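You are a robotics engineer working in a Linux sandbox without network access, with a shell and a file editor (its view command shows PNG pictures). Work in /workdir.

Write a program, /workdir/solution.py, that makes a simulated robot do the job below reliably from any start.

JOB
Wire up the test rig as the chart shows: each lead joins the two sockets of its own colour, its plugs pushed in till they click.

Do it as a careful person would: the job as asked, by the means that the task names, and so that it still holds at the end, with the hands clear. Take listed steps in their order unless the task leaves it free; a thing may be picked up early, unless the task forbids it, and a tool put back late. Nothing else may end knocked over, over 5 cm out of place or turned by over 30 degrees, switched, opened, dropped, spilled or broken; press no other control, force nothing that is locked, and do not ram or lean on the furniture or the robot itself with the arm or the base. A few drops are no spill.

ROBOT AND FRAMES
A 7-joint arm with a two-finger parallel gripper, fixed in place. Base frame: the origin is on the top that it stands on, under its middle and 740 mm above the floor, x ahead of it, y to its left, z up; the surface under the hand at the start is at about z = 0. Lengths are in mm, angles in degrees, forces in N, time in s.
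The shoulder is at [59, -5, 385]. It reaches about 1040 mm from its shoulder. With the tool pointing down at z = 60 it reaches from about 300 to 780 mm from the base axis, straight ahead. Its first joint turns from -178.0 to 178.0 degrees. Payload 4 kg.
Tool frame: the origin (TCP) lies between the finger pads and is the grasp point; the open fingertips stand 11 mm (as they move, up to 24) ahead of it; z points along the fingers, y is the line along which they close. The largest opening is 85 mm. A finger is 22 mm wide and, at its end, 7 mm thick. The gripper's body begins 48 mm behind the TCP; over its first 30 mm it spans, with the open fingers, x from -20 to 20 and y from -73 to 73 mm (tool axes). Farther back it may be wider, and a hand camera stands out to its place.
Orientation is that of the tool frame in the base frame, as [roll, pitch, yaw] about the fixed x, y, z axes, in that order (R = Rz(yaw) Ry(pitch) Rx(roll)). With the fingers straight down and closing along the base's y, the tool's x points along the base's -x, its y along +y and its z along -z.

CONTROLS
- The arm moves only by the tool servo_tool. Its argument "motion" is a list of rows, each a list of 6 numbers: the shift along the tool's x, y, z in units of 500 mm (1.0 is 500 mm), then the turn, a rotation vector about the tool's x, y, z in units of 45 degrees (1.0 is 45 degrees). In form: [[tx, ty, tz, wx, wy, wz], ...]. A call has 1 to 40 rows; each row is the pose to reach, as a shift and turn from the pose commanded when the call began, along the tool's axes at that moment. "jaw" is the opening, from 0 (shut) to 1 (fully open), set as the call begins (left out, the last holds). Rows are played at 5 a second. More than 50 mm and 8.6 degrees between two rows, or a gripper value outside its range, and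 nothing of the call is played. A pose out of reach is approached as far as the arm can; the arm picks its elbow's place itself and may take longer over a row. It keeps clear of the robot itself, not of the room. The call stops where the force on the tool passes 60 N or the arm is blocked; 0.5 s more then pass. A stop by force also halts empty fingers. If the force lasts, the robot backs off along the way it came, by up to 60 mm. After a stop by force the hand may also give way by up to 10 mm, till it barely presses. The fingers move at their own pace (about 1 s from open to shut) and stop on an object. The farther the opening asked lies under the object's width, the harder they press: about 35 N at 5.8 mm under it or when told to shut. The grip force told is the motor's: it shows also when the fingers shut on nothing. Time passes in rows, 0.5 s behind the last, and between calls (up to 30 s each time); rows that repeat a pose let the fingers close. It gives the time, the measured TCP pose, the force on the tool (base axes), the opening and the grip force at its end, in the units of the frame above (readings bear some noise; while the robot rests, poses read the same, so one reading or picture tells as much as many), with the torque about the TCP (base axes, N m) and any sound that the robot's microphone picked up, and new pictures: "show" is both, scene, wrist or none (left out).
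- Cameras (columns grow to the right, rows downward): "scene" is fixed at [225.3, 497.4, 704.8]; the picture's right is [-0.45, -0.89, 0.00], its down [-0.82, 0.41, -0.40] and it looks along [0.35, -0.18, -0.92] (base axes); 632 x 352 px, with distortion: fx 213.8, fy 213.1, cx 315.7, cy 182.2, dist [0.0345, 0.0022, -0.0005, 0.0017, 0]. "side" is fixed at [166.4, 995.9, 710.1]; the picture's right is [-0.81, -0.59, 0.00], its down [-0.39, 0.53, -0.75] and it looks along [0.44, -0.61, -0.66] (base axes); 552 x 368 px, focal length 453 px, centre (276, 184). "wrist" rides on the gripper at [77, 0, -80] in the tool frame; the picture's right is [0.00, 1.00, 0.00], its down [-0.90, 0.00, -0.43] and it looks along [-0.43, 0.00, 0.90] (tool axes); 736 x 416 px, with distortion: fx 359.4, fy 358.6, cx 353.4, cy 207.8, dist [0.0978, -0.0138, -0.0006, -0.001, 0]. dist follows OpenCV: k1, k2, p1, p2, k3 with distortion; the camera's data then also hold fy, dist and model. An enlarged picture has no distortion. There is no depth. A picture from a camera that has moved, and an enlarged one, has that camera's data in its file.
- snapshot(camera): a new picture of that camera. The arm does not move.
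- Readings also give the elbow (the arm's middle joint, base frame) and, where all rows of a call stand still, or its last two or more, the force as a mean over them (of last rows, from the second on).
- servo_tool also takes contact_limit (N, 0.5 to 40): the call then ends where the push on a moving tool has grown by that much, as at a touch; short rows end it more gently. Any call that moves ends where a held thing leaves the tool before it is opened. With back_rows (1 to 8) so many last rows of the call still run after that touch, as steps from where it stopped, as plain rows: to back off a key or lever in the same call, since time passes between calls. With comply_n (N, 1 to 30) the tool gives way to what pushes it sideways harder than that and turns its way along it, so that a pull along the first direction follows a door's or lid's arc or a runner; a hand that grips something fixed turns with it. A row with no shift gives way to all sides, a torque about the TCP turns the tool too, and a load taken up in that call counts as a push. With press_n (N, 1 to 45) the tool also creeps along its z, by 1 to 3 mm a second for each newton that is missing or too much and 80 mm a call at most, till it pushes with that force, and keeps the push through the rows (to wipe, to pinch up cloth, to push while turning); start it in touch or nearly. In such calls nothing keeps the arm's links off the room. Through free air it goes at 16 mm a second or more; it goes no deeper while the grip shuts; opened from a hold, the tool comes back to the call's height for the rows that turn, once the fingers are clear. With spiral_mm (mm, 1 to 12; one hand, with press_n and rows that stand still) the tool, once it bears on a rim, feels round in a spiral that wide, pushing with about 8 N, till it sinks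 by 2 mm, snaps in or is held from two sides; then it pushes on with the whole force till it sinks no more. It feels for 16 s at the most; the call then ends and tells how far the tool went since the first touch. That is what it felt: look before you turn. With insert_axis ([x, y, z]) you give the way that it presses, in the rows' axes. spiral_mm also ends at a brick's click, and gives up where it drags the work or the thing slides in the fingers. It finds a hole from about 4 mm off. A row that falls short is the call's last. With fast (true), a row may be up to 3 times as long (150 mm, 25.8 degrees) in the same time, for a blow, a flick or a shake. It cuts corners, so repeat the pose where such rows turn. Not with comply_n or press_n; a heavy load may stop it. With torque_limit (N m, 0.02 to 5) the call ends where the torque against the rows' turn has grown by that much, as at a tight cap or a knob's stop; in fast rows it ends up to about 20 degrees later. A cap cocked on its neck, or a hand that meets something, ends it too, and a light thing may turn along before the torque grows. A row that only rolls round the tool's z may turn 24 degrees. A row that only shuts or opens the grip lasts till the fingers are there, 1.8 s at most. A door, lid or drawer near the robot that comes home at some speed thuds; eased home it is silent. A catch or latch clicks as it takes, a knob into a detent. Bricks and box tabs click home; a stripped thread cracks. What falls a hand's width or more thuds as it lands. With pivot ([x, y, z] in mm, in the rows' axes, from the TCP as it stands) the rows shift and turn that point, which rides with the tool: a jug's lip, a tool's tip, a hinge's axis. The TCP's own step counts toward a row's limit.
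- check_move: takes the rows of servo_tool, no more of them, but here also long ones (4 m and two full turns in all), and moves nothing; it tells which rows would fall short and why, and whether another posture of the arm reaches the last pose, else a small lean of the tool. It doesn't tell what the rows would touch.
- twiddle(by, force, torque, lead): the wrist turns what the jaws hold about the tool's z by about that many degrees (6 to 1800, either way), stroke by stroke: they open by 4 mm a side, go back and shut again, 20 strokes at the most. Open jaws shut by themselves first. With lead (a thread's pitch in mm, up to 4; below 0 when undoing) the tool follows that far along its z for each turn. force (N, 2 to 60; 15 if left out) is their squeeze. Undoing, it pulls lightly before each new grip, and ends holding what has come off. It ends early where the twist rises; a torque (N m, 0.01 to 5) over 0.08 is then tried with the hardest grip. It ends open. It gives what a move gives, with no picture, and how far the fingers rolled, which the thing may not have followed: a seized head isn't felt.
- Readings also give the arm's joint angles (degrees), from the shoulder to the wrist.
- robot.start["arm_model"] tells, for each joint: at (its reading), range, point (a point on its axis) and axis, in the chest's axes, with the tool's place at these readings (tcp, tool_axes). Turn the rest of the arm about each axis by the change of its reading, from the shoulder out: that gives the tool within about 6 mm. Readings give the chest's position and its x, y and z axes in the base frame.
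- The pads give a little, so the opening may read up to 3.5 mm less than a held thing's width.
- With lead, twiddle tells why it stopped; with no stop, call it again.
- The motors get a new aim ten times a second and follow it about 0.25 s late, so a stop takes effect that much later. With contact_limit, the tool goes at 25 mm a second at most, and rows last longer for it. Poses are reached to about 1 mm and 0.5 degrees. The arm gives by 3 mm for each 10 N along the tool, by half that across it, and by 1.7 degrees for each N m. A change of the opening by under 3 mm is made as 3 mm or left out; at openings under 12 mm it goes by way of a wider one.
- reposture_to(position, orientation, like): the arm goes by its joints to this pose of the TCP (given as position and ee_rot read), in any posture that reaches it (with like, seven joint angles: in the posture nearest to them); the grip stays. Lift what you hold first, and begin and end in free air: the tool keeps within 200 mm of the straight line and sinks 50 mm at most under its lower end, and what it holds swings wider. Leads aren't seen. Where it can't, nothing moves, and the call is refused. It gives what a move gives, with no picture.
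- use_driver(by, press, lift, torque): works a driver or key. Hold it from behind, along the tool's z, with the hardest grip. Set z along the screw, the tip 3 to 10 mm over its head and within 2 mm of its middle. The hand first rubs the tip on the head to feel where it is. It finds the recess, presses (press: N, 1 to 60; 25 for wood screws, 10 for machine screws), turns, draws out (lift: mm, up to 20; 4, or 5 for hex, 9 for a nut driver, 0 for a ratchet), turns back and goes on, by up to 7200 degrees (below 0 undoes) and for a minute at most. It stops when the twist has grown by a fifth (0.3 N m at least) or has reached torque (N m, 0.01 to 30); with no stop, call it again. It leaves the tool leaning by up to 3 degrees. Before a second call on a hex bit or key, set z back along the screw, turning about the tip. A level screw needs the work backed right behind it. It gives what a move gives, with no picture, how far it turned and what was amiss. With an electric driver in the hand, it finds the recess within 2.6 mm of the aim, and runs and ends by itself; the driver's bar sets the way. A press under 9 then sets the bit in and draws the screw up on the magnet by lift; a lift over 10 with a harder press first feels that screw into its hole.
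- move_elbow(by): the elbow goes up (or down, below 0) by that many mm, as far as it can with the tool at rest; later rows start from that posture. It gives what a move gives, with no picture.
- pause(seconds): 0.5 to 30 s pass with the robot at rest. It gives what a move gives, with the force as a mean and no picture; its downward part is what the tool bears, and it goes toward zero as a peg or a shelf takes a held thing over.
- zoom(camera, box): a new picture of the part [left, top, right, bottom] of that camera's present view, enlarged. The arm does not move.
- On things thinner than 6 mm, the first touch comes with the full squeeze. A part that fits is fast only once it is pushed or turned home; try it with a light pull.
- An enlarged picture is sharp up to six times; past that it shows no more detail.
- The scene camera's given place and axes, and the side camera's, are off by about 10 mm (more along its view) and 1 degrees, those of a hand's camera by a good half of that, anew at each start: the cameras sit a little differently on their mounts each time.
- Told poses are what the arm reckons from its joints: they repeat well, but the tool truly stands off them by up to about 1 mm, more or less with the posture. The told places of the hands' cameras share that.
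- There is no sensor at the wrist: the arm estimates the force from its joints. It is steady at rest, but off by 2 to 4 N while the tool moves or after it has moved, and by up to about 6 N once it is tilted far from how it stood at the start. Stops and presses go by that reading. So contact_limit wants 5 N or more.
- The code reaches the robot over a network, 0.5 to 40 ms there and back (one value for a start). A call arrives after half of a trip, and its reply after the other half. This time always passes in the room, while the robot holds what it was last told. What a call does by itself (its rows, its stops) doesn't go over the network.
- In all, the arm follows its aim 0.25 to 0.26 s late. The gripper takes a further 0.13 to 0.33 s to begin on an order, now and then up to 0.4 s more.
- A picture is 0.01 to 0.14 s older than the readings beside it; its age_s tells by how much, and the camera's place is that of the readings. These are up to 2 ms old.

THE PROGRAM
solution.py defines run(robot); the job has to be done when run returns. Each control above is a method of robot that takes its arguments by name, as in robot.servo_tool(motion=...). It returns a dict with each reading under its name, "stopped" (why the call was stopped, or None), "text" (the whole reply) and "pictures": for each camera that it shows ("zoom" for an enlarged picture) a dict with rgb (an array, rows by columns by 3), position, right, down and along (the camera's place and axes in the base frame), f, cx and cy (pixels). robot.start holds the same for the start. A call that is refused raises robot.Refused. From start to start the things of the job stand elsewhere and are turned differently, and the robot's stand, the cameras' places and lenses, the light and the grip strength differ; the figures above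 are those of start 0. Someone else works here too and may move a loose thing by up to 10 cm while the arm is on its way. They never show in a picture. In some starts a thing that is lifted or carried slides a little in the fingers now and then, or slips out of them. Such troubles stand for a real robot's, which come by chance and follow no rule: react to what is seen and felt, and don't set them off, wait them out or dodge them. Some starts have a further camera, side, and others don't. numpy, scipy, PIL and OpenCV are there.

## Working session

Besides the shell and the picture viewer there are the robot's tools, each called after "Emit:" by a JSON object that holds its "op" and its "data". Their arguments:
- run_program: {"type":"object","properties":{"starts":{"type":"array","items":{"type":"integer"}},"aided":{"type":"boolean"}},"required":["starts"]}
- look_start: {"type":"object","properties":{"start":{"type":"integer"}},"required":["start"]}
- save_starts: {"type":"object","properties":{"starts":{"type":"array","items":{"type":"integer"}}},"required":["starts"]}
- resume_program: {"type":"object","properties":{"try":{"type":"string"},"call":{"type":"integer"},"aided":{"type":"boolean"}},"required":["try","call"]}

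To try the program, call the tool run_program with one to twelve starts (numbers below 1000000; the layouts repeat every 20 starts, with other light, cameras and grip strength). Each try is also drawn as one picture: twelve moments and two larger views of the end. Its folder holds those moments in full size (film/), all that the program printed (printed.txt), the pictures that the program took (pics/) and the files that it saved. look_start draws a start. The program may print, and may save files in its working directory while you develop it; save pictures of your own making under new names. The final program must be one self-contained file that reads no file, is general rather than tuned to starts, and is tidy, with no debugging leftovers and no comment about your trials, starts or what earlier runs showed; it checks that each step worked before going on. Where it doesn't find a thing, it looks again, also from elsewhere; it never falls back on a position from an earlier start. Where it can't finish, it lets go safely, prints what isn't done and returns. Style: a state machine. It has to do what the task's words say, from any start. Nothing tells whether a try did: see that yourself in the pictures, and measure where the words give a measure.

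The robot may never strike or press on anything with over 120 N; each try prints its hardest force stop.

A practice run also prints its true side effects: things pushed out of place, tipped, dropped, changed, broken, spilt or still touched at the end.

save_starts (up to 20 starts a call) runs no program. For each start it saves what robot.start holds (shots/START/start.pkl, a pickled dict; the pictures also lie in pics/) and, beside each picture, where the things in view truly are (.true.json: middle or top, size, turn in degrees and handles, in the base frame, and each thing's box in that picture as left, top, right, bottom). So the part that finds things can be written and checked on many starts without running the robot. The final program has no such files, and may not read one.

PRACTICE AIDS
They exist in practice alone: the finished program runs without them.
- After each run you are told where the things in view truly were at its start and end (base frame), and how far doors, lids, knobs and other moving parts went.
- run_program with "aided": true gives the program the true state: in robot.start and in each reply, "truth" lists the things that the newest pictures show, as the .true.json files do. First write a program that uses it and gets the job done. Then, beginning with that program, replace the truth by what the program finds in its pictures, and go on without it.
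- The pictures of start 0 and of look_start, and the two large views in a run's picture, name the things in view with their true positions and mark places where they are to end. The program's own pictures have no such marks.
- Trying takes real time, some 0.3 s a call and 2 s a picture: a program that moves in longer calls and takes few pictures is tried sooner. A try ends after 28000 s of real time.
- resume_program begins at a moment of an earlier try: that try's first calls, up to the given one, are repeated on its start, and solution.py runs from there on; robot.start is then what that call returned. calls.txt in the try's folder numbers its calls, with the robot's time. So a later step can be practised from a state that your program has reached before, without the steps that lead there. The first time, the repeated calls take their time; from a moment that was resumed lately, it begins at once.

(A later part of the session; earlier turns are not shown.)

View /workdir/dev/a.png

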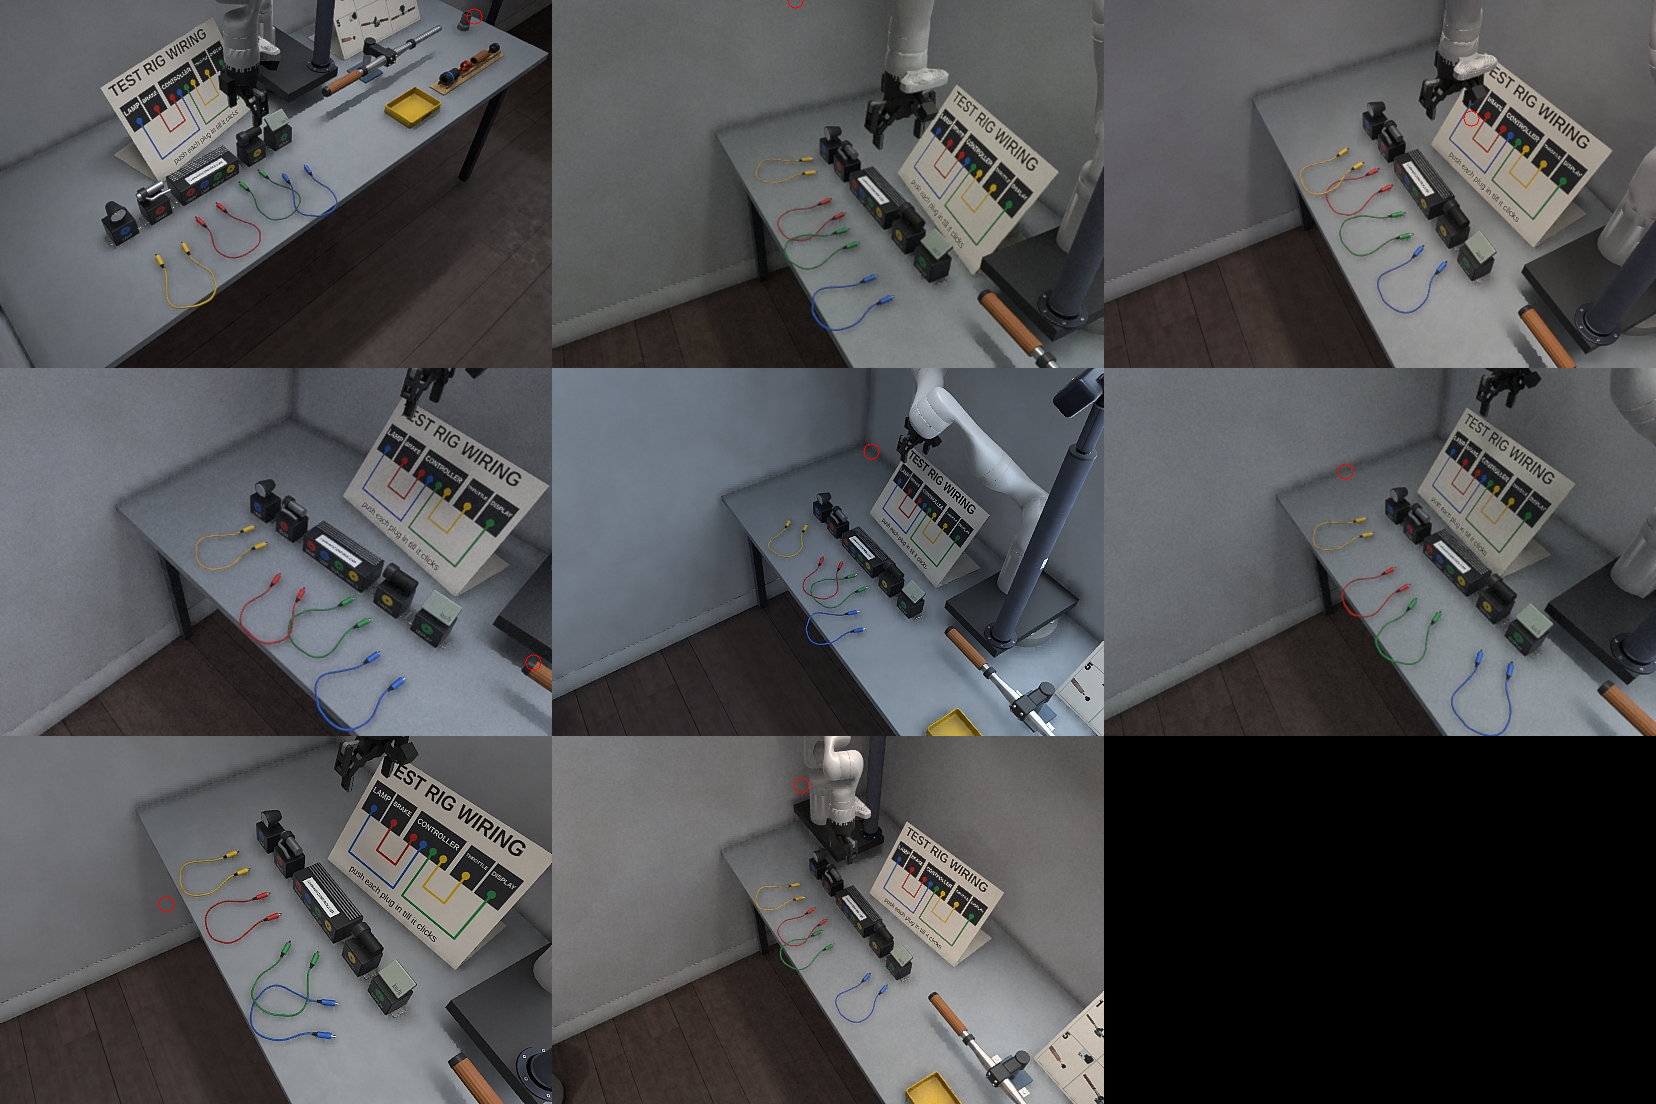

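Emit:
{"op": "run_program", "data": {"starts": [0,3,10,17,19,13], "aided": true}}

```text
start 0: the program ran to its end; ended at 46 s after 38 calls; force stops 0; side effects: none; picture: runs/006_start0/film.png
truly, at the start (base frame, mm): blue lead middle [262.0, 544.0, 1.0]; blue plug middle [299.0, 446.0, 6.0], turned -178.0 degrees; blue plug middle [231.0, 443.0, 6.0], turned -178.0 degrees; red lead middle [523.0, 522.0, 3.0]; red plug middle [544.0, 420.0, 6.0], turned 172.0 degrees; red plug middle [476.0, 428.0, 6.0], turned 172.0 degrees; yellow lead middle [684.0, 564.0, -2.0]; yellow plug middle [702.0, 461.0, 6.0], turned 171.0 degrees; yellow plug middle [634.0, 471.0, 6.0], turned 171.0 degrees; green lead middle [455.0, 463.0, 3.0]; green plug middle [476.0, 360.0, 6.0], turned 172.0 degrees; green plug middle [408.0, 369.0, 6.0], turned 172.0 degrees; wiring chart middle [442.0, 40.0, 133.0], turned 162.0 degrees
truly, at the end (base frame, mm): blue lead middle [262.0, 544.0, 1.0]; blue plug middle [299.0, 446.0, 6.0], turned -178.0 degrees; blue plug middle [231.0, 443.0, 6.0], turned -178.0 degrees; red lead middle [523.0, 522.0, 3.0]; red plug middle [544.0, 420.0, 6.0], turned 172.0 degrees; red plug middle [476.0, 428.0, 6.0], turned 172.0 degrees; yellow lead middle [684.0, 564.0, -2.0]; yellow plug middle [702.0, 461.0, 6.0], turned 171.0 degrees; yellow plug middle [634.0, 471.0, 6.0], turned 171.0 degrees; green lead middle [455.0, 463.0, 3.0]; green plug middle [476.0, 360.0, 6.0], turned 172.0 degrees; green plug middle [408.0, 369.0, 6.0], turned 172.0 degrees; wiring chart middle [442.0, 40.0, 133.0], turned 162.0 degrees
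locate 7 [498.738565   413.64841366   6.39265043] 82.59711734654701
rough [('red', array([530., 308.,  40.])), ('red', array([622., 307.,  40.])), ('yellow', array([402., 310.,  40.])), ('green', array([214., 312.,  40.])), ('green', array([445., 309.,  40.])), ('blue', array([488., 309.,  40.])), ('blue', array([720., 305.,  40.]))]
[338. 446. 224.] [-179.9, 20.1, 89.3] [55.0, 53.8, -18.2, 61.4, 21.5, 86.4, 15.6] None [-0.4 -0.   0.2]
[330. 373. 177.] [179.9, 17.9, 49.1] [45.3, 48.6, -14.3, 81.0, 9.2, 69.4, -12.0] None [-0.1 -0.3  0.1]
[247. 379. 147.] [-180.0, 25.0, 114.2] [61.8, 50.4, -21.9, 91.2, 33.6, 67.2, 14.4] None [ 0.4 -0.1  0.2]
[390. 368. 164.] [180.0, 21.7, 134.3] [46.9, 48.2, -23.5, 90.7, 44.3, 61.0, 41.9] None [ 0.5 -0.1 -0.3]
[449. 392. 128.] [-180.0, 34.9, 89.2] [51.8, 73.7, -12.4, 40.4, 29.1, 97.9, 26.5] None [ 0.5 -0.2 -0.1]
[540. 360. 170.] [-180.0, 18.1, 44.1] [34.3, 68.9, -13.3, 35.6, 13.3, 94.3, 1.9] None [ 0.2 -0.8 -0.3]
[668. 344. 184.] [176.2, 3.2, 58.9] [28.6, 69.6, -13.9, 28.9, 17.9, 83.7, 23.1] None [ 0.3 -0.4 -0.2]
[602. 374. 184.] [-179.9, 18.2, 129.2] [36.0, 62.0, -19.3, 50.4, 36.5, 75.0, 71.8] None [ 0.1 -0.2 -0.1]
[578. 423. 235.] [173.9, 14.0, 87.6] [42.5, 66.7, -14.3, 27.8, 26.6, 93.3, 39.2] None [ 0.3 -0.1 -0.8]
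mount [ 2.92 -0.64 -5.26 -0.86  0.25 -0.55] [7 7 6 5 6 3 6 3] heading 89.9760561520139 [469.99879219 299.32771717   0.        ]
[('red', [630.0, 299.3, 39.7]), ('red', [536.0, 299.3, 39.6]), ('yellow', [404.0, 299.4, 39.6]), ('yellow', [310.0, 299.3, 39.5]), ('green', [448.0, 299.4, 39.8]), ('green', [209.9, 299.4, 39.5]), ('blue', [492.0, 299.3, 39.6]), ('blue', [730.1, 299.2, 39.6])]
blue [230.8 444.3   5.6] 182 0 1.0
blue [298.9 446.6   5.6] 181 1 1.0
green [407.6 369.8   5.3] 173 1 0.99
green [476.3 360.6   5.5] 172 2 1.0
red [476.1 429.1   5.8] 172 3 1.0
red [543.7 420.5   5.8] 172 2 1.0
yellow [634.3 472.3   6.4] 172 -1 1.0
yellow [701.3 461.7   6.6] 172 -1 1.0

start 3: the program ran to its end; ended at 32 s after 29 calls; force stops 0; side effects: none; picture: runs/006_start3/film.png
truly, at the start (base frame, mm): blue lead middle [253.0, 473.0, 3.0]; blue plug middle [279.0, 371.0, 6.0], turned 175.0 degrees; blue plug middle [210.0, 377.0, 6.0], turned 175.0 degrees; red lead middle [535.0, 460.0, 3.0]; red plug middle [542.0, 363.0, 6.0], turned 179.0 degrees; red plug middle [472.0, 364.0, 6.0], turned 179.0 degrees; yellow lead middle [726.0, 539.0, 1.0]; yellow plug middle [736.0, 435.0, 6.0], turned 166.0 degrees; yellow plug middle [669.0, 451.0, 6.0], turned 166.0 degrees; green lead middle [446.0, 529.0, 2.0]; green plug middle [474.0, 428.0, 6.0], turned 176.0 degrees; green plug middle [405.0, 433.0, 6.0], turned 176.0 degrees; wiring chart middle [409.0, 32.0, 133.0], turned 170.0 degrees
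truly, at the end (base frame, mm): blue lead middle [253.0, 473.0, 3.0]; blue plug middle [279.0, 371.0, 6.0], turned 175.0 degrees; blue plug middle [210.0, 377.0, 6.0], turned 175.0 degrees; red lead middle [535.0, 460.0, 3.0]; red plug middle [542.0, 363.0, 6.0], turned 179.0 degrees; red plug middle [472.0, 364.0, 6.0], turned 179.0 degrees; yellow lead middle [726.0, 539.0, 1.0]; yellow plug middle [736.0, 435.0, 6.0], turned 166.0 degrees; yellow plug middle [669.0, 451.0, 6.0], turned 166.0 degrees; green lead middle [446.0, 529.0, 2.0]; green plug middle [474.0, 428.0, 6.0], turned 176.0 degrees; green plug middle [405.0, 433.0, 6.0], turned 176.0 degrees; wiring chart middle [409.0, 32.0, 133.0], turned 170.0 degrees
locate 6 [557.84075861 420.50067891   6.47172968] 83.2978033308273
rough [('red', array([536., 284.,  40.])), ('red', array([636., 283.,  40.])), ('green', array([442., 285.,  40.])), ('blue', array([489., 285.,  40.])), ('blue', array([743., 282.,  40.]))]
[464. 420. 223.] [179.8, 20.0, 89.5] [58.2, 59.3, 17.0, 47.5, -1.2, 89.4, 42.2] None [ 0.3 -0.5  0.1]
[456. 346. 177.] [179.9, 18.3, 49.4] [52.1, 56.4, 21.7, 63.9, -14.2, 80.5, 17.2] None [ 0.5 -0.3  0.3]
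[372. 352. 147.] [-179.9, 24.9, 114.7] [69.5, 50.1, 14.3, 87.3, 11.0, 58.4, 48.9] None [-0.3 -0.4  0.3]
[515. 343. 164.] [180.0, 22.0, 134.4] [54.2, 50.6, 10.4, 79.5, 17.6, 53.0, 75.9] None [ 0.1  0.  -0. ]
[570. 356. 135.] [177.9, 29.2, 88.6] [48.9, 76.4, 17.7, 28.6, 5.2, 94.6, 47.0] None [-0.4 -0.6 -0.6]
[643. 327. 180.] [175.9, 9.0, 43.9] [34.7, 71.1, 14.6, 25.7, -7.5, 91.6, 15.6] None [-0.1 -0.2  0.3]
[763. 310. 186.] [167.8, -5.5, 60.9] [29.0, 69.8, 12.3, 28.3, -5.0, 70.9, 35.6] None [-0.4 -0.5  0.7]
[719. 343. 184.] [175.7, 18.0, 128.3] [37.8, 70.6, 14.9, 28.3, 3.6, 75.7, 94.8] None [-0.1  0.   0.3]
[675. 388. 236.] [165.5, 10.6, 86.5] [43.4, 67.4, 19.5, 26.1, -0.7, 83.0, 51.6] None [-0.1  0.2  0. ]
mount [ 0.55 -4.52 14.92  0.39 -0.58 -0.28] [7 7 3 3 5 1 5 6] heading 90.07073644780662 [468.86558095 299.17775622   0.        ]
[('red', [534.8, 299.3, 39.8]), ('red', [628.8, 299.4, 39.7]), ('yellow', [402.7, 299.0, 39.7]), ('yellow', [308.7, 299.0, 39.7]), ('green', [446.7, 299.1, 39.7]), ('green', [209.0, 298.9, 39.7]), ('blue', [490.7, 299.3, 39.7]), ('blue', [728.7, 299.5, 39.8])]
blue [209.7 376.4   6.2] 177 4 1.0
blue [278.5 370.8   6.1] 176 4 1.0
green [404.  432.5   6.1] 176 2 1.0
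green [472.5 427.8   6.2] 176 3 1.0
red [471.6 363.6   6.1] 179 4 1.0
red [540.5 363.1   6.4] 179 4 1.0
yellow [667.8 451.1   6.9] 165 4 0.99
yellow [733.9 435.1   7.4] 162 7 1.0

start 10: the program ran to its end; ended at 49 s after 41 calls; force stops 0; side effects: none; picture: runs/006_start10/film.png
truly, at the start (base frame, mm): blue lead middle [289.0, 543.0, 1.0]; blue plug middle [290.0, 438.0, 6.0], turned 161.0 degrees; blue plug middle [225.0, 460.0, 6.0], turned 161.0 degrees; red lead middle [443.0, 461.0, 3.0]; red plug middle [531.0, 405.0, 6.0], turned -141.0 degrees; red plug middle [478.0, 361.0, 6.0], turned -142.0 degrees; yellow lead middle [669.0, 468.0, 3.0]; yellow plug middle [758.0, 412.0, 6.0], turned -142.0 degrees; yellow plug middle [704.0, 369.0, 6.0], turned -142.0 degrees; green lead middle [399.0, 455.0, 5.0]; green plug middle [419.0, 356.0, 7.0], turned 170.0 degrees; green plug middle [353.0, 359.0, 6.0], turned 175.0 degrees; wiring chart middle [432.0, 33.0, 133.0], turned 176.0 degrees
truly, at the end (base frame, mm): blue lead middle [289.0, 543.0, 1.0]; blue plug middle [290.0, 438.0, 6.0], turned 161.0 degrees; blue plug middle [225.0, 460.0, 6.0], turned 161.0 degrees; red lead middle [443.0, 461.0, 3.0]; red plug middle [531.0, 405.0, 6.0], turned -141.0 degrees; red plug middle [478.0, 361.0, 6.0], turned -142.0 degrees; yellow lead middle [669.0, 468.0, 3.0]; yellow plug middle [758.0, 412.0, 6.0], turned -142.0 degrees; yellow plug middle [704.0, 369.0, 6.0], turned -142.0 degrees; green lead middle [399.0, 455.0, 5.0]; green plug middle [419.0, 356.0, 7.0], turned 170.0 degrees; green plug middle [353.0, 359.0, 6.0], turned 175.0 degrees; wiring chart middle [432.0, 33.0, 133.0], turned 176.0 degrees
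locate 8 [466.55881108 402.92558218   6.44315925] 102.23370775590875
rough [('red', array([535., 292.,  40.])), ('yellow', array([398., 293.,  40.])), ('yellow', array([301., 295.,  40.])), ('green', array([444., 293.,  40.])), ('green', array([199., 296.,  40.])), ('blue', array([489., 292.,  40.]))]
[238. 431. 223.] [179.7, 20.1, 89.4] [81.4, 46.0, 18.2, 77.1, -5.1, 77.1, 25.1] None [-0.4 -0.2  0.4]
[230. 357. 177.] [180.0, 18.0, 49.1] [76.7, 42.3, 24.2, 97.1, -20.3, 63.4, 5.7] None [ 0.5 -0.3  0.6]
[146. 364. 147.] [-180.0, 25.1, 114.5] [95.3, 45.7, 14.4, 99.0, 2.9, 58.0, 29.3] None [-0.   0.3  0. ]
[289. 354. 164.] [179.9, 22.1, 134.3] [80.5, 41.0, 14.1, 103.3, 14.9, 47.0, 54.1] None [ 0.4 -0.1  0.1]
[348. 376. 127.] [-179.8, 35.1, 89.6] [71.8, 64.6, 21.4, 64.6, -1.4, 83.4, 33.1] None [-0.1 -0.7 -0. ]
[440. 345. 169.] [179.9, 18.0, 44.3] [54.3, 55.7, 25.0, 68.4, -18.2, 78.0, 14.8] None [-0.2 -0.4 -0.4]
[587. 343. 177.] [-179.8, 12.1, 59.1] [41.8, 66.3, 22.9, 39.4, -15.2, 87.5, 31.1] None [-0.3 -0.5  0.1]
[501. 360. 184.] [179.9, 18.0, 129.4] [57.4, 49.8, 16.6, 76.2, 6.3, 57.5, 79.6] None [-0.2  0.4  0.3]
[499. 429. 224.] [179.9, 19.8, 89.3] [55.9, 65.1, 21.6, 34.8, -5.6, 96.1, 45.4] None [0.1 0.6 0.7]
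mount [ 2.53 -1.84  9.67  0.15  0.07 -0.56] [6 7 5 6 7 3 3 2] heading 90.04176772962576 [469.875094   298.63765571   0.        ]
[('yellow', [309.9, 298.5, 39.9]), ('yellow', [403.9, 298.6, 39.8]), ('green', [210.1, 298.5, 39.9]), ('green', [447.9, 298.5, 39.8]), ('blue', [491.9, 298.7, 39.8]), ('red', [535.8, 298.7, 39.8]), ('red', [629.7, 298.8, 39.8]), ('blue', [729.7, 298.9, 39.8])]
blue [225.1 459.2   5.7] 162 3 1.0
blue [289.8 437.5   5.7] 162 4 1.0
green [352.7 358.4   5.7] 175 2 1.0
green [418.7 355.3   6. ] 170 -1 1.0
red [478.1 360.4   5.8] 218 5 1.0
red [531.1 404.7   5.9] 218 5 1.0
yellow [703.7 367.9   5.8] 216 9 0.92
yellow [757.9 410.8   5.9] 215 9 0.9

start 17: the program ran to its end; ended at 40 s after 33 calls; force stops 0; side effects: none; picture: runs/006_start17/film.png
truly, at the start (base frame, mm): blue lead middle [400.0, 684.0, 3.0]; blue plug middle [332.0, 604.0, 6.0], turned 120.0 degrees; blue plug middle [297.0, 664.0, 6.0], turned 120.0 degrees; red lead middle [415.0, 340.0, 2.0]; red plug middle [311.0, 314.0, 6.0], turned 87.0 degrees; red plug middle [322.0, 376.0, 6.0], turned 87.0 degrees; yellow lead middle [456.0, 231.0, -1.0]; yellow plug middle [360.0, 190.0, 6.0], turned 95.0 degrees; yellow plug middle [355.0, 258.0, 6.0], turned 94.0 degrees; green lead middle [409.0, 474.0, 3.0]; green plug middle [313.0, 427.0, 6.0], turned 94.0 degrees; green plug middle [310.0, 496.0, 6.0], turned 99.0 degrees; wiring chart middle [-99.0, 556.0, 133.0], turned 96.0 degrees
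truly, at the end (base frame, mm): blue lead middle [400.0, 684.0, 3.0]; blue plug middle [332.0, 604.0, 6.0], turned 120.0 degrees; blue plug middle [297.0, 664.0, 6.0], turned 120.0 degrees; red lead middle [415.0, 340.0, 2.0]; red plug middle [311.0, 314.0, 6.0], turned 87.0 degrees; red plug middle [322.0, 376.0, 6.0], turned 87.0 degrees; yellow lead middle [456.0, 231.0, -1.0]; yellow plug middle [360.0, 190.0, 6.0], turned 95.0 degrees; yellow plug middle [355.0, 258.0, 6.0], turned 94.0 degrees; green lead middle [409.0, 474.0, 3.0]; green plug middle [313.0, 427.0, 6.0], turned 94.0 degrees; green plug middle [310.0, 496.0, 6.0], turned 99.0 degrees
locate 6 [335.63217156 374.24976892   6.38384128] 7.319745404271355
rough [('red', array([198., 273.,  40.])), ('red', array([199., 369.,  40.])), ('yellow', array([200., 597.,  40.])), ('green', array([199., 458.,  40.])), ('blue', array([199., 413.,  40.]))]
[336. 565. 223.] [-179.9, 20.0, -0.3] [52.4, 63.1, -11.5, 39.2, -6.9, 88.5, -58.1] None [0.1 0.7 0.2]
[262. 571. 177.] [-179.8, 18.0, -40.0] [58.8, 50.4, -5.3, 75.3, -17.4, 51.6, -91.6] None [-0.1 -0.8  0.1]
[255. 642. 157.] [-175.9, 16.0, 25.9] [64.5, 74.9, -13.1, 23.6, -1.2, 90.8, -43.5] None [0.4 0.4 0.2]
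[259. 514. 164.] [-179.9, 22.0, 44.7] [59.2, 63.2, -14.5, 51.9, 4.3, 86.1, -24.5] None [0.3 0.1 0.2]
[282. 455. 128.] [179.9, 35.1, -0.3] [41.2, 62.5, -15.2, 69.6, -13.9, 72.3, -44.4] None [0.2 0.2 0.7]
[251. 362. 169.] [-179.8, 18.3, -45.1] [43.5, 34.0, -6.6, 116.1, -28.6, 31.7, -69.5] None [-0.2  0.3  0.1]
[251. 214. 177.] [-180.0, 12.1, -30.3] [32.1, 25.2, -5.2, 130.8, -18.1, 30.1, -51.1] None [0.3 0.1 0.4]
[267. 301. 184.] [179.9, 17.9, 39.9] [41.5, 38.9, -16.2, 102.1, 6.3, 57.7, -20.1] None [ 0.3 -0.1 -0.3]
[335. 304. 223.] [-179.9, 19.9, -0.1] [32.4, 37.2, -9.3, 94.6, -8.2, 63.9, -36.2] None [ 0.4 -0.1  0.6]
mount [ 4.83 -2.28  7.41 -0.14 -0.07 -0.29] [6 6 6 5 6 3 6 3] heading 0.1648645056449262 [199.7925817  429.77830777   0.        ]
[('red', [200.2, 269.9, 36.6]), ('red', [200.0, 363.9, 36.7]), ('yellow', [199.6, 495.9, 36.8]), ('yellow', [199.3, 589.7, 36.7]), ('green', [199.7, 452.0, 36.8]), ('green', [199.0, 689.7, 36.9]), ('blue', [200.0, 407.9, 36.7]), ('blue', [200.5, 169.9, 36.7])]
blue [299.4 663.6   4.4] 121 2 1.0
blue [334.2 604.2   4.1] 121 2 1.0
green [312.4 496.1   3.5] 100 2 1.0
green [315.3 426.6   3.5] 95 2 0.99
red [313.1 313.5   3.9] 88 3 1.0
red [324.5 375.5   3.6] 87 2 1.0
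yellow [357.3 257.6   3.9] 94 1 1.0
yellow [363.2 190.1   3.9] 95 1 0.96

start 19: the program ran to its end; ended at 33 s after 30 calls; force stops 0; side effects: none; picture: runs/006_start19/film.png
truly, at the start (base frame, mm): blue lead middle [362.0, 729.0, 3.0]; blue plug middle [279.0, 665.0, 6.0], turned 109.0 degrees; blue plug middle [257.0, 730.0, 6.0], turned 109.0 degrees; red lead middle [390.0, 376.0, 3.0]; red plug middle [298.0, 325.0, 6.0], turned 99.0 degrees; red plug middle [287.0, 394.0, 6.0], turned 99.0 degrees; yellow lead middle [392.0, 193.0, 3.0]; yellow plug middle [287.0, 185.0, 6.0], turned 75.0 degrees; yellow plug middle [305.0, 252.0, 6.0], turned 75.0 degrees; green lead middle [425.0, 468.0, 4.0]; green plug middle [328.0, 426.0, 7.0], turned 93.0 degrees; green plug middle [323.0, 498.0, 6.0], turned 94.0 degrees; wiring chart middle [-58.0, 554.0, 133.0], turned 98.0 degrees
truly, at the end (base frame, mm): blue lead middle [362.0, 729.0, 3.0]; blue plug middle [279.0, 665.0, 6.0], turned 109.0 degrees; blue plug middle [257.0, 730.0, 6.0], turned 109.0 degrees; red lead middle [390.0, 376.0, 3.0]; red plug middle [298.0, 325.0, 6.0], turned 99.0 degrees; red plug middle [287.0, 394.0, 6.0], turned 99.0 degrees; yellow lead middle [392.0, 193.0, 3.0]; yellow plug middle [287.0, 185.0, 6.0], turned 75.0 degrees; yellow plug middle [305.0, 252.0, 6.0], turned 75.0 degrees; green lead middle [425.0, 468.0, 4.0]; green plug middle [328.0, 426.0, 7.0], turned 93.0 degrees; green plug middle [323.0, 498.0, 6.0], turned 94.0 degrees; wiring chart middle [-58.0, 554.0, 133.0], turned 98.0 degrees
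locate 8 [283.80774179 432.7567817    6.40486015] 4.2872023030022595
rough [('red', array([213., 275.,  40.])), ('red', array([214., 369.,  40.])), ('yellow', array([214., 501.,  40.])), ('yellow', array([215., 594.,  40.])), ('green', array([214., 457.,  40.])), ('green', array([215., 693.,  40.])), ('blue', array([213., 175.,  40.])), ('blue', array([214., 413.,  40.]))]
[349. 564. 224.] [179.9, 20.1, 0.0] [60.1, 64.7, 19.9, 35.5, -33.1, 95.1, -48.1] None [ 0.2 -0.1 -1. ]
[276. 573. 179.] [-180.0, 17.8, -40.2] [73.8, 52.6, 26.4, 73.8, -44.4, 62.4, -74.3] None [0.1 0.  0.6]
[270. 637. 158.] [-173.9, 15.8, 26.6] [68.5, 72.5, 16.9, 28.3, -30.1, 90.1, -33.6] None [ 0.1  0.1 -0.1]
[272. 513. 166.] [179.8, 22.0, 44.9] [70.4, 63.3, 18.4, 50.8, -21.3, 89.8, -9.5] None [ 0.   0.3 -0.1]
[296. 454. 130.] [180.0, 35.1, -0.2] [55.7, 62.6, 17.4, 67.9, -39.2, 82.6, -27.6] None [0.1 0.1 0.2]
[266. 363. 171.] [-179.9, 17.8, -45.3] [67.9, 36.4, 29.6, 115.0, -52.2, 46.3, -46.8] None [ 0.2  0.1 -0. ]
[264. 215. 178.] [-179.9, 12.0, -30.1] [59.4, 27.8, 32.7, 129.8, -40.7, 40.3, -24.5] None [-0.1 -0.1 -0.4]
[280. 300. 186.] [180.0, 17.9, 39.8] [64.5, 38.8, 20.8, 101.6, -16.9, 60.9, 4.6] None [ 0.   0.  -0.2]
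[348. 305. 225.] [-180.0, 19.9, -0.2] [54.7, 39.4, 27.5, 93.2, -28.5, 71.7, -16.2] None [-0.3  0.6  0.2]
mount [ 4.04  9.79  6.59 -0.34 -0.14 -0.2 ] [7 5 6 5 6 3 6 3] heading 0.027999031708544758 [199.31176827 430.41356368   0.        ]
[('red', [199.4, 270.3, 40.1]), ('red', [199.4, 364.3, 40.1]), ('yellow', [199.3, 496.4, 40.0]), ('yellow', [199.3, 590.4, 40.1]), ('green', [199.3, 452.4, 40.1]), ('green', [199.2, 690.6, 40.1]), ('blue', [199.3, 408.3, 40.0]), ('blue', [199.4, 170.2, 40.1])]
blue [256.8 730.7   6.9] 110 4 1.0
blue [279.  665.7   5.4] 107 -2 1.0
green [322.8 498.4   5.5] 94 2 1.0
green [328.5 426.4   6.4] 93 0 1.0
red [286.7 394.    6. ] 99 4 1.0
red [298.  325.7   6.3] 98 4 1.0
yellow [287.7 185.4   7.5] 77 -1 1.0
yellow [305.  252.1   7.3] 76 -1 1.0

start 13: the program ran to its end; ended at 32 s after 29 calls; force stops 0; side effects: none; picture: runs/006_start13/film.png
truly, at the start (base frame, mm): blue lead middle [245.0, 528.0, 3.0]; blue plug middle [286.0, 428.0, 7.0], turned -176.0 degrees; blue plug middle [215.0, 429.0, 7.0], turned -176.0 degrees; red lead middle [480.0, 448.0, 3.0]; red plug middle [492.0, 344.0, 6.0], turned 167.0 degrees; red plug middle [424.0, 360.0, 6.0], turned 167.0 degrees; yellow lead middle [591.0, 548.0, 0.0]; yellow plug middle [623.0, 449.0, 6.0], turned 179.0 degrees; yellow plug middle [555.0, 450.0, 6.0], turned 179.0 degrees; green lead middle [249.0, 447.0, 3.0]; green plug middle [297.0, 353.0, 6.0], turned -173.0 degrees; green plug middle [228.0, 344.0, 6.0], turned -172.0 degrees
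truly, at the end (base frame, mm): blue lead middle [245.0, 528.0, 3.0]; blue plug middle [286.0, 428.0, 7.0], turned -176.0 degrees; blue plug middle [215.0, 429.0, 7.0], turned -176.0 degrees; red lead middle [480.0, 448.0, 3.0]; red plug middle [492.0, 344.0, 6.0], turned 167.0 degrees; red plug middle [424.0, 360.0, 6.0], turned 167.0 degrees; yellow lead middle [591.0, 548.0, 0.0]; yellow plug middle [623.0, 449.0, 6.0], turned 179.0 degrees; yellow plug middle [555.0, 450.0, 6.0], turned 179.0 degrees; green lead middle [249.0, 447.0, 3.0]; green plug middle [297.0, 353.0, 6.0], turned -173.0 degrees; green plug middle [228.0, 344.0, 6.0], turned -172.0 degrees
locate 8 [390.98646632 394.31866862   6.42176196] 88.21887612656586
rough [('red', array([434., 295.,  40.])), ('red', array([527., 295.,  40.])), ('yellow', array([212., 297.,  40.])), ('yellow', array([304., 297.,  40.])), ('green', array([114., 298.,  40.])), ('green', array([347., 296.,  40.])), ('blue', array([390., 296.,  40.])), ('blue', array([626., 294.,  40.]))]
[241. 433. 223.] [-180.0, 20.1, 89.5] [79.8, 46.1, 16.1, 76.3, -3.9, 77.5, 24.4] None [-0.5  0.1 -0.2]
[232. 359. 177.] [-180.0, 18.0, 49.5] [75.3, 42.3, 22.0, 96.5, -18.7, 63.2, 4.6] None [-0.5 -0.   0. ]
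[149. 364. 147.] [179.8, 25.0, 114.7] [93.1, 45.4, 11.4, 99.0, 5.5, 57.9, 27.3] None [-0.3 -0.1 -0.4]
[292. 355. 165.] [179.9, 22.0, 134.5] [78.1, 40.9, 10.9, 102.8, 17.5, 47.6, 52.3] None [0.3 0.1 0.4]
[350. 379. 128.] [-180.0, 35.0, 89.5] [70.5, 64.4, 18.5, 63.9, 1.0, 83.6, 31.5] None [-0.6 -0.3  0.1]
[443. 348. 171.] [179.8, 17.9, 44.6] [53.4, 56.0, 23.3, 67.0, -16.9, 78.5, 13.9] None [0.4 0.4 0.7]
[591. 346. 176.] [179.9, 12.2, 59.5] [40.9, 67.0, 20.0, 37.1, -12.5, 88.4, 30.0] None [-0.  -0.4 -0.7]
[504. 363. 185.] [179.9, 18.0, 129.5] [55.3, 49.9, 12.9, 75.1, 9.5, 58.3, 77.6] None [-0.4  0.3  0.4]
[501. 431. 224.] [179.9, 20.1, 89.6] [55.2, 66.0, 19.5, 32.6, -3.7, 97.3, 44.9] None [0.1 0.  0.2]
mount [ 1.54 -4.4  -7.43 -0.17 -0.18 -0.26] [6 7 6 5 7 3 7 3] heading 90.0206506093609 [369.15833849 298.5161369    0.        ]
[('red', [435.4, 298.6, 39.3]), ('red', [529.4, 298.6, 39.3]), ('yellow', [303.2, 298.5, 39.2]), ('yellow', [209.2, 298.4, 39.2]), ('green', [347.1, 298.4, 39.1]), ('green', [109.1, 298.5, 39.3]), ('blue', [391.2, 298.5, 39.1]), ('blue', [629.2, 298.6, 39.2])]
blue [214.3 429.    6.3] 184 2 1.0
blue [285.1 427.6   6.4] 185 1 1.0
green [227.3 344.4   5.8] 188 2 0.98
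green [295.8 353.3   6. ] 187 2 0.99
red [423.3 359.2   5.8] 166 4 1.0
red [490.7 343.4   5.6] 166 3 0.98
yellow [553.4 449.6   5.7] 179 1 1.0
yellow [621.5 448.2   5.3] 179 0 0.99
```

```bash
cd /workdir && cat src/a_head.py src/b_arm.py
```

```text
"""Wire up the test rig: each lead joins the two sockets of its own colour.

The sockets are measured with the hand camera, whose mount is calibrated on
them.  Then one plug after the other is found, gripped from above, measured in
the fingers and pushed home.  Lengths are in mm, angles in degrees, forces in N.
"""
import itertools
from dataclasses import dataclass

import cv2
import numpy as np
from scipy.optimize import least_squares
from scipy.spatial import cKDTree
from scipy.spatial.transform import Rotation

UP = np.array([0.0, 0.0, 1.0])
HUES = {"red": 2, "yellow": 44, "green": 133, "blue": 218}

# A plug, along its axis from the middle of its body towards the pin.
BODY_HALF, BODY_RADIUS = 14.0, 6.0
COLLAR_FROM, COLLAR_RADIUS = 5.5, 6.5
PLUG_HALF = 24.0
LYING_HEIGHT = 6.4
CORD_RADIUS = 2.0

# The rig.
RING_DIAMETER = 27.0
USUAL_SOCKET_HEIGHT = 40.0

# The hand.
FINGER_TIP = 24.0
FULL_OPENING = 85.0
REACH = (265.0, 718.0)


# ---------------------------------------------------------------- geometry

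def unit(v):
    v = np.asarray(v, float)
    return v / np.linalg.norm(v, axis=-1, keepdims=True)


def wrap(angle):
    return (angle + 180.0) % 360.0 - 180.0


def bearing(v):
    return float(np.degrees(np.arctan2(v[1], v[0])))


def direction(heading, pitch=0.0):
    h, p = np.broadcast_arrays(np.radians(heading), np.radians(pitch))
    return np.stack([np.cos(h) * np.cos(p), np.sin(h) * np.cos(p), np.sin(p)], -1)


def turn(rotvec):
    return Rotation.from_rotvec(rotvec, degrees=True).as_matrix()


def tool_axes(heading, lean=0.0, roll=0.0):
    """Fingers down, camera side towards heading.  lean tips the wrist to the
    camera's side; roll then turns the tool about the level line of heading."""
    x = direction(heading, -lean)
    z = direction(heading, -lean - 90.0)
    return turn(direction(heading) * roll) @ np.column_stack([x, np.cross(z, x), z])


@dataclass
class Pose:
    position: np.ndarray
    axes: np.ndarray

    def shifted(self, by):
        return Pose(self.position + by, self.axes)

    def to_base(self, points):
        return self.position + np.asarray(points) @ self.axes.T

    def to_local(self, points):
        return (np.asarray(points) - self.position) @ self.axes


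@dataclass
class Plug:
    colour: str
    centre: np.ndarray
    axis: np.ndarray
    score: float = 0.0

    @property
    def tip(self):
        return self.centre + PLUG_HALF * self.axis


# --------------------------------------------------------------------- arm

class Arm:
    """Moves the tool through base-frame poses and keeps the newest reading."""

    ROW_SHIFT, ROW_TURN, MAX_ROWS = 45.0, 8.0, 40

    def __init__(self, robot):
        self.robot = robot
        self.note(robot.start)
        self.aim = self.pose
        model = robot.start["arm_model"]
        points = np.array(model["point"])
        self.shoulder = np.array(robot.start["chest position"]) + points[1]
        self.hand_length = np.linalg.norm(points[5] - model["tcp"])

    def note(self, reading):
        self.reading = reading
        axes = Rotation.from_euler("xyz", reading["ee_rot"], degrees=True).as_matrix()
        self.pose = Pose(np.array(reading["position"], float), axes)

    @property
    def heading(self):
        return bearing(self.pose.axes[:, 0])

    @property
    def opening(self):
        return self.reading["grip_width"]

    def in_reach(self, pose):
        wrist = pose.position - self.hand_length * pose.axes[:, 2]
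        return REACH[0] <= np.linalg.norm(wrist - self.shoulder) <= REACH[1]

    def wrist_roll(self, pose):
        """The last joint's angle at pose, and the tool's turn that leads there."""
        swing = wrap(bearing(pose.position - self.shoulder)
                     - bearing(self.pose.position - self.shoulder))
        now = self.reading["joint angles"][-1]
        then = wrap(now + bearing(pose.axes[:, 0]) - self.heading - swing)
        return then, then - now + swing

    def upright(self, place, heading, lean=0.0, rolls_only=False):
        """The reachable pose place(axes) that is tilted least from the one asked."""
        tilts = itertools.product([0] if rolls_only else range(-36, 37, 3), range(-36, 37, 2))
        for more, roll in sorted(tilts, key=lambda tilt: np.hypot(*tilt)):
            axes = tool_axes(heading, lean + more, roll)
            pose = Pose(place(axes), axes)
            if self.in_reach(pose):
                return pose
        return None

    def path_to(self, goal, step):
        """Poses along a straight line, turning the way that the wrist allows."""
        start = self.aim
        spin = self.wrist_roll(goal)[1]
        rest = Rotation.from_matrix((turn(UP * spin) @ start.axes).T @ goal.axes).as_rotvec(degrees=True)
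        shift = goal.position - start.position
        count = int(np.ceil(max(np.linalg.norm(shift) / step,
                                (abs(spin) + np.linalg.norm(rest)) / self.ROW_TURN, 1)))
        return [Pose(start.position + shift * k, turn(UP * spin * k) @ start.axes @ turn(rest * k))
                for k in np.arange(1, count + 1) / count]

    def play(self, poses, **options):
        start = self.aim
        rows = [[*(start.to_local(pose.position) / 500.0),
                 *(Rotation.from_matrix(start.axes.T @ pose.axes).as_rotvec(degrees=True) / 45.0)]
                for pose in poses]
        self.note(self.robot.servo_tool(motion=[[float(v) for v in row] for row in rows], **options))
        stopped = self.reading["stopped"]
        self.aim = self.pose if stopped else poses[-1]
        return not stopped

    def move(self, goal, step=ROW_SHIFT, rest=0, **options):
        """Goes straight to goal; tells whether it got there without a stop."""
        path = self.path_to(goal, step)
        while path:
            spin = np.cumsum([np.degrees(Rotation.from_matrix(a.axes.T @ b.axes).magnitude())
                              for a, b in zip([self.aim] + path, path)])
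            count = min(self.MAX_ROWS - rest, int(np.searchsorted(spin, 150.0)))
            part, path = path[:count], path[count:]
            if not self.play(part + ([] if path else [goal] * rest), **options):
                return False
        return True

    def set_opening(self, width):
        self.play([self.aim], jaw=width / FULL_OPENING)
```

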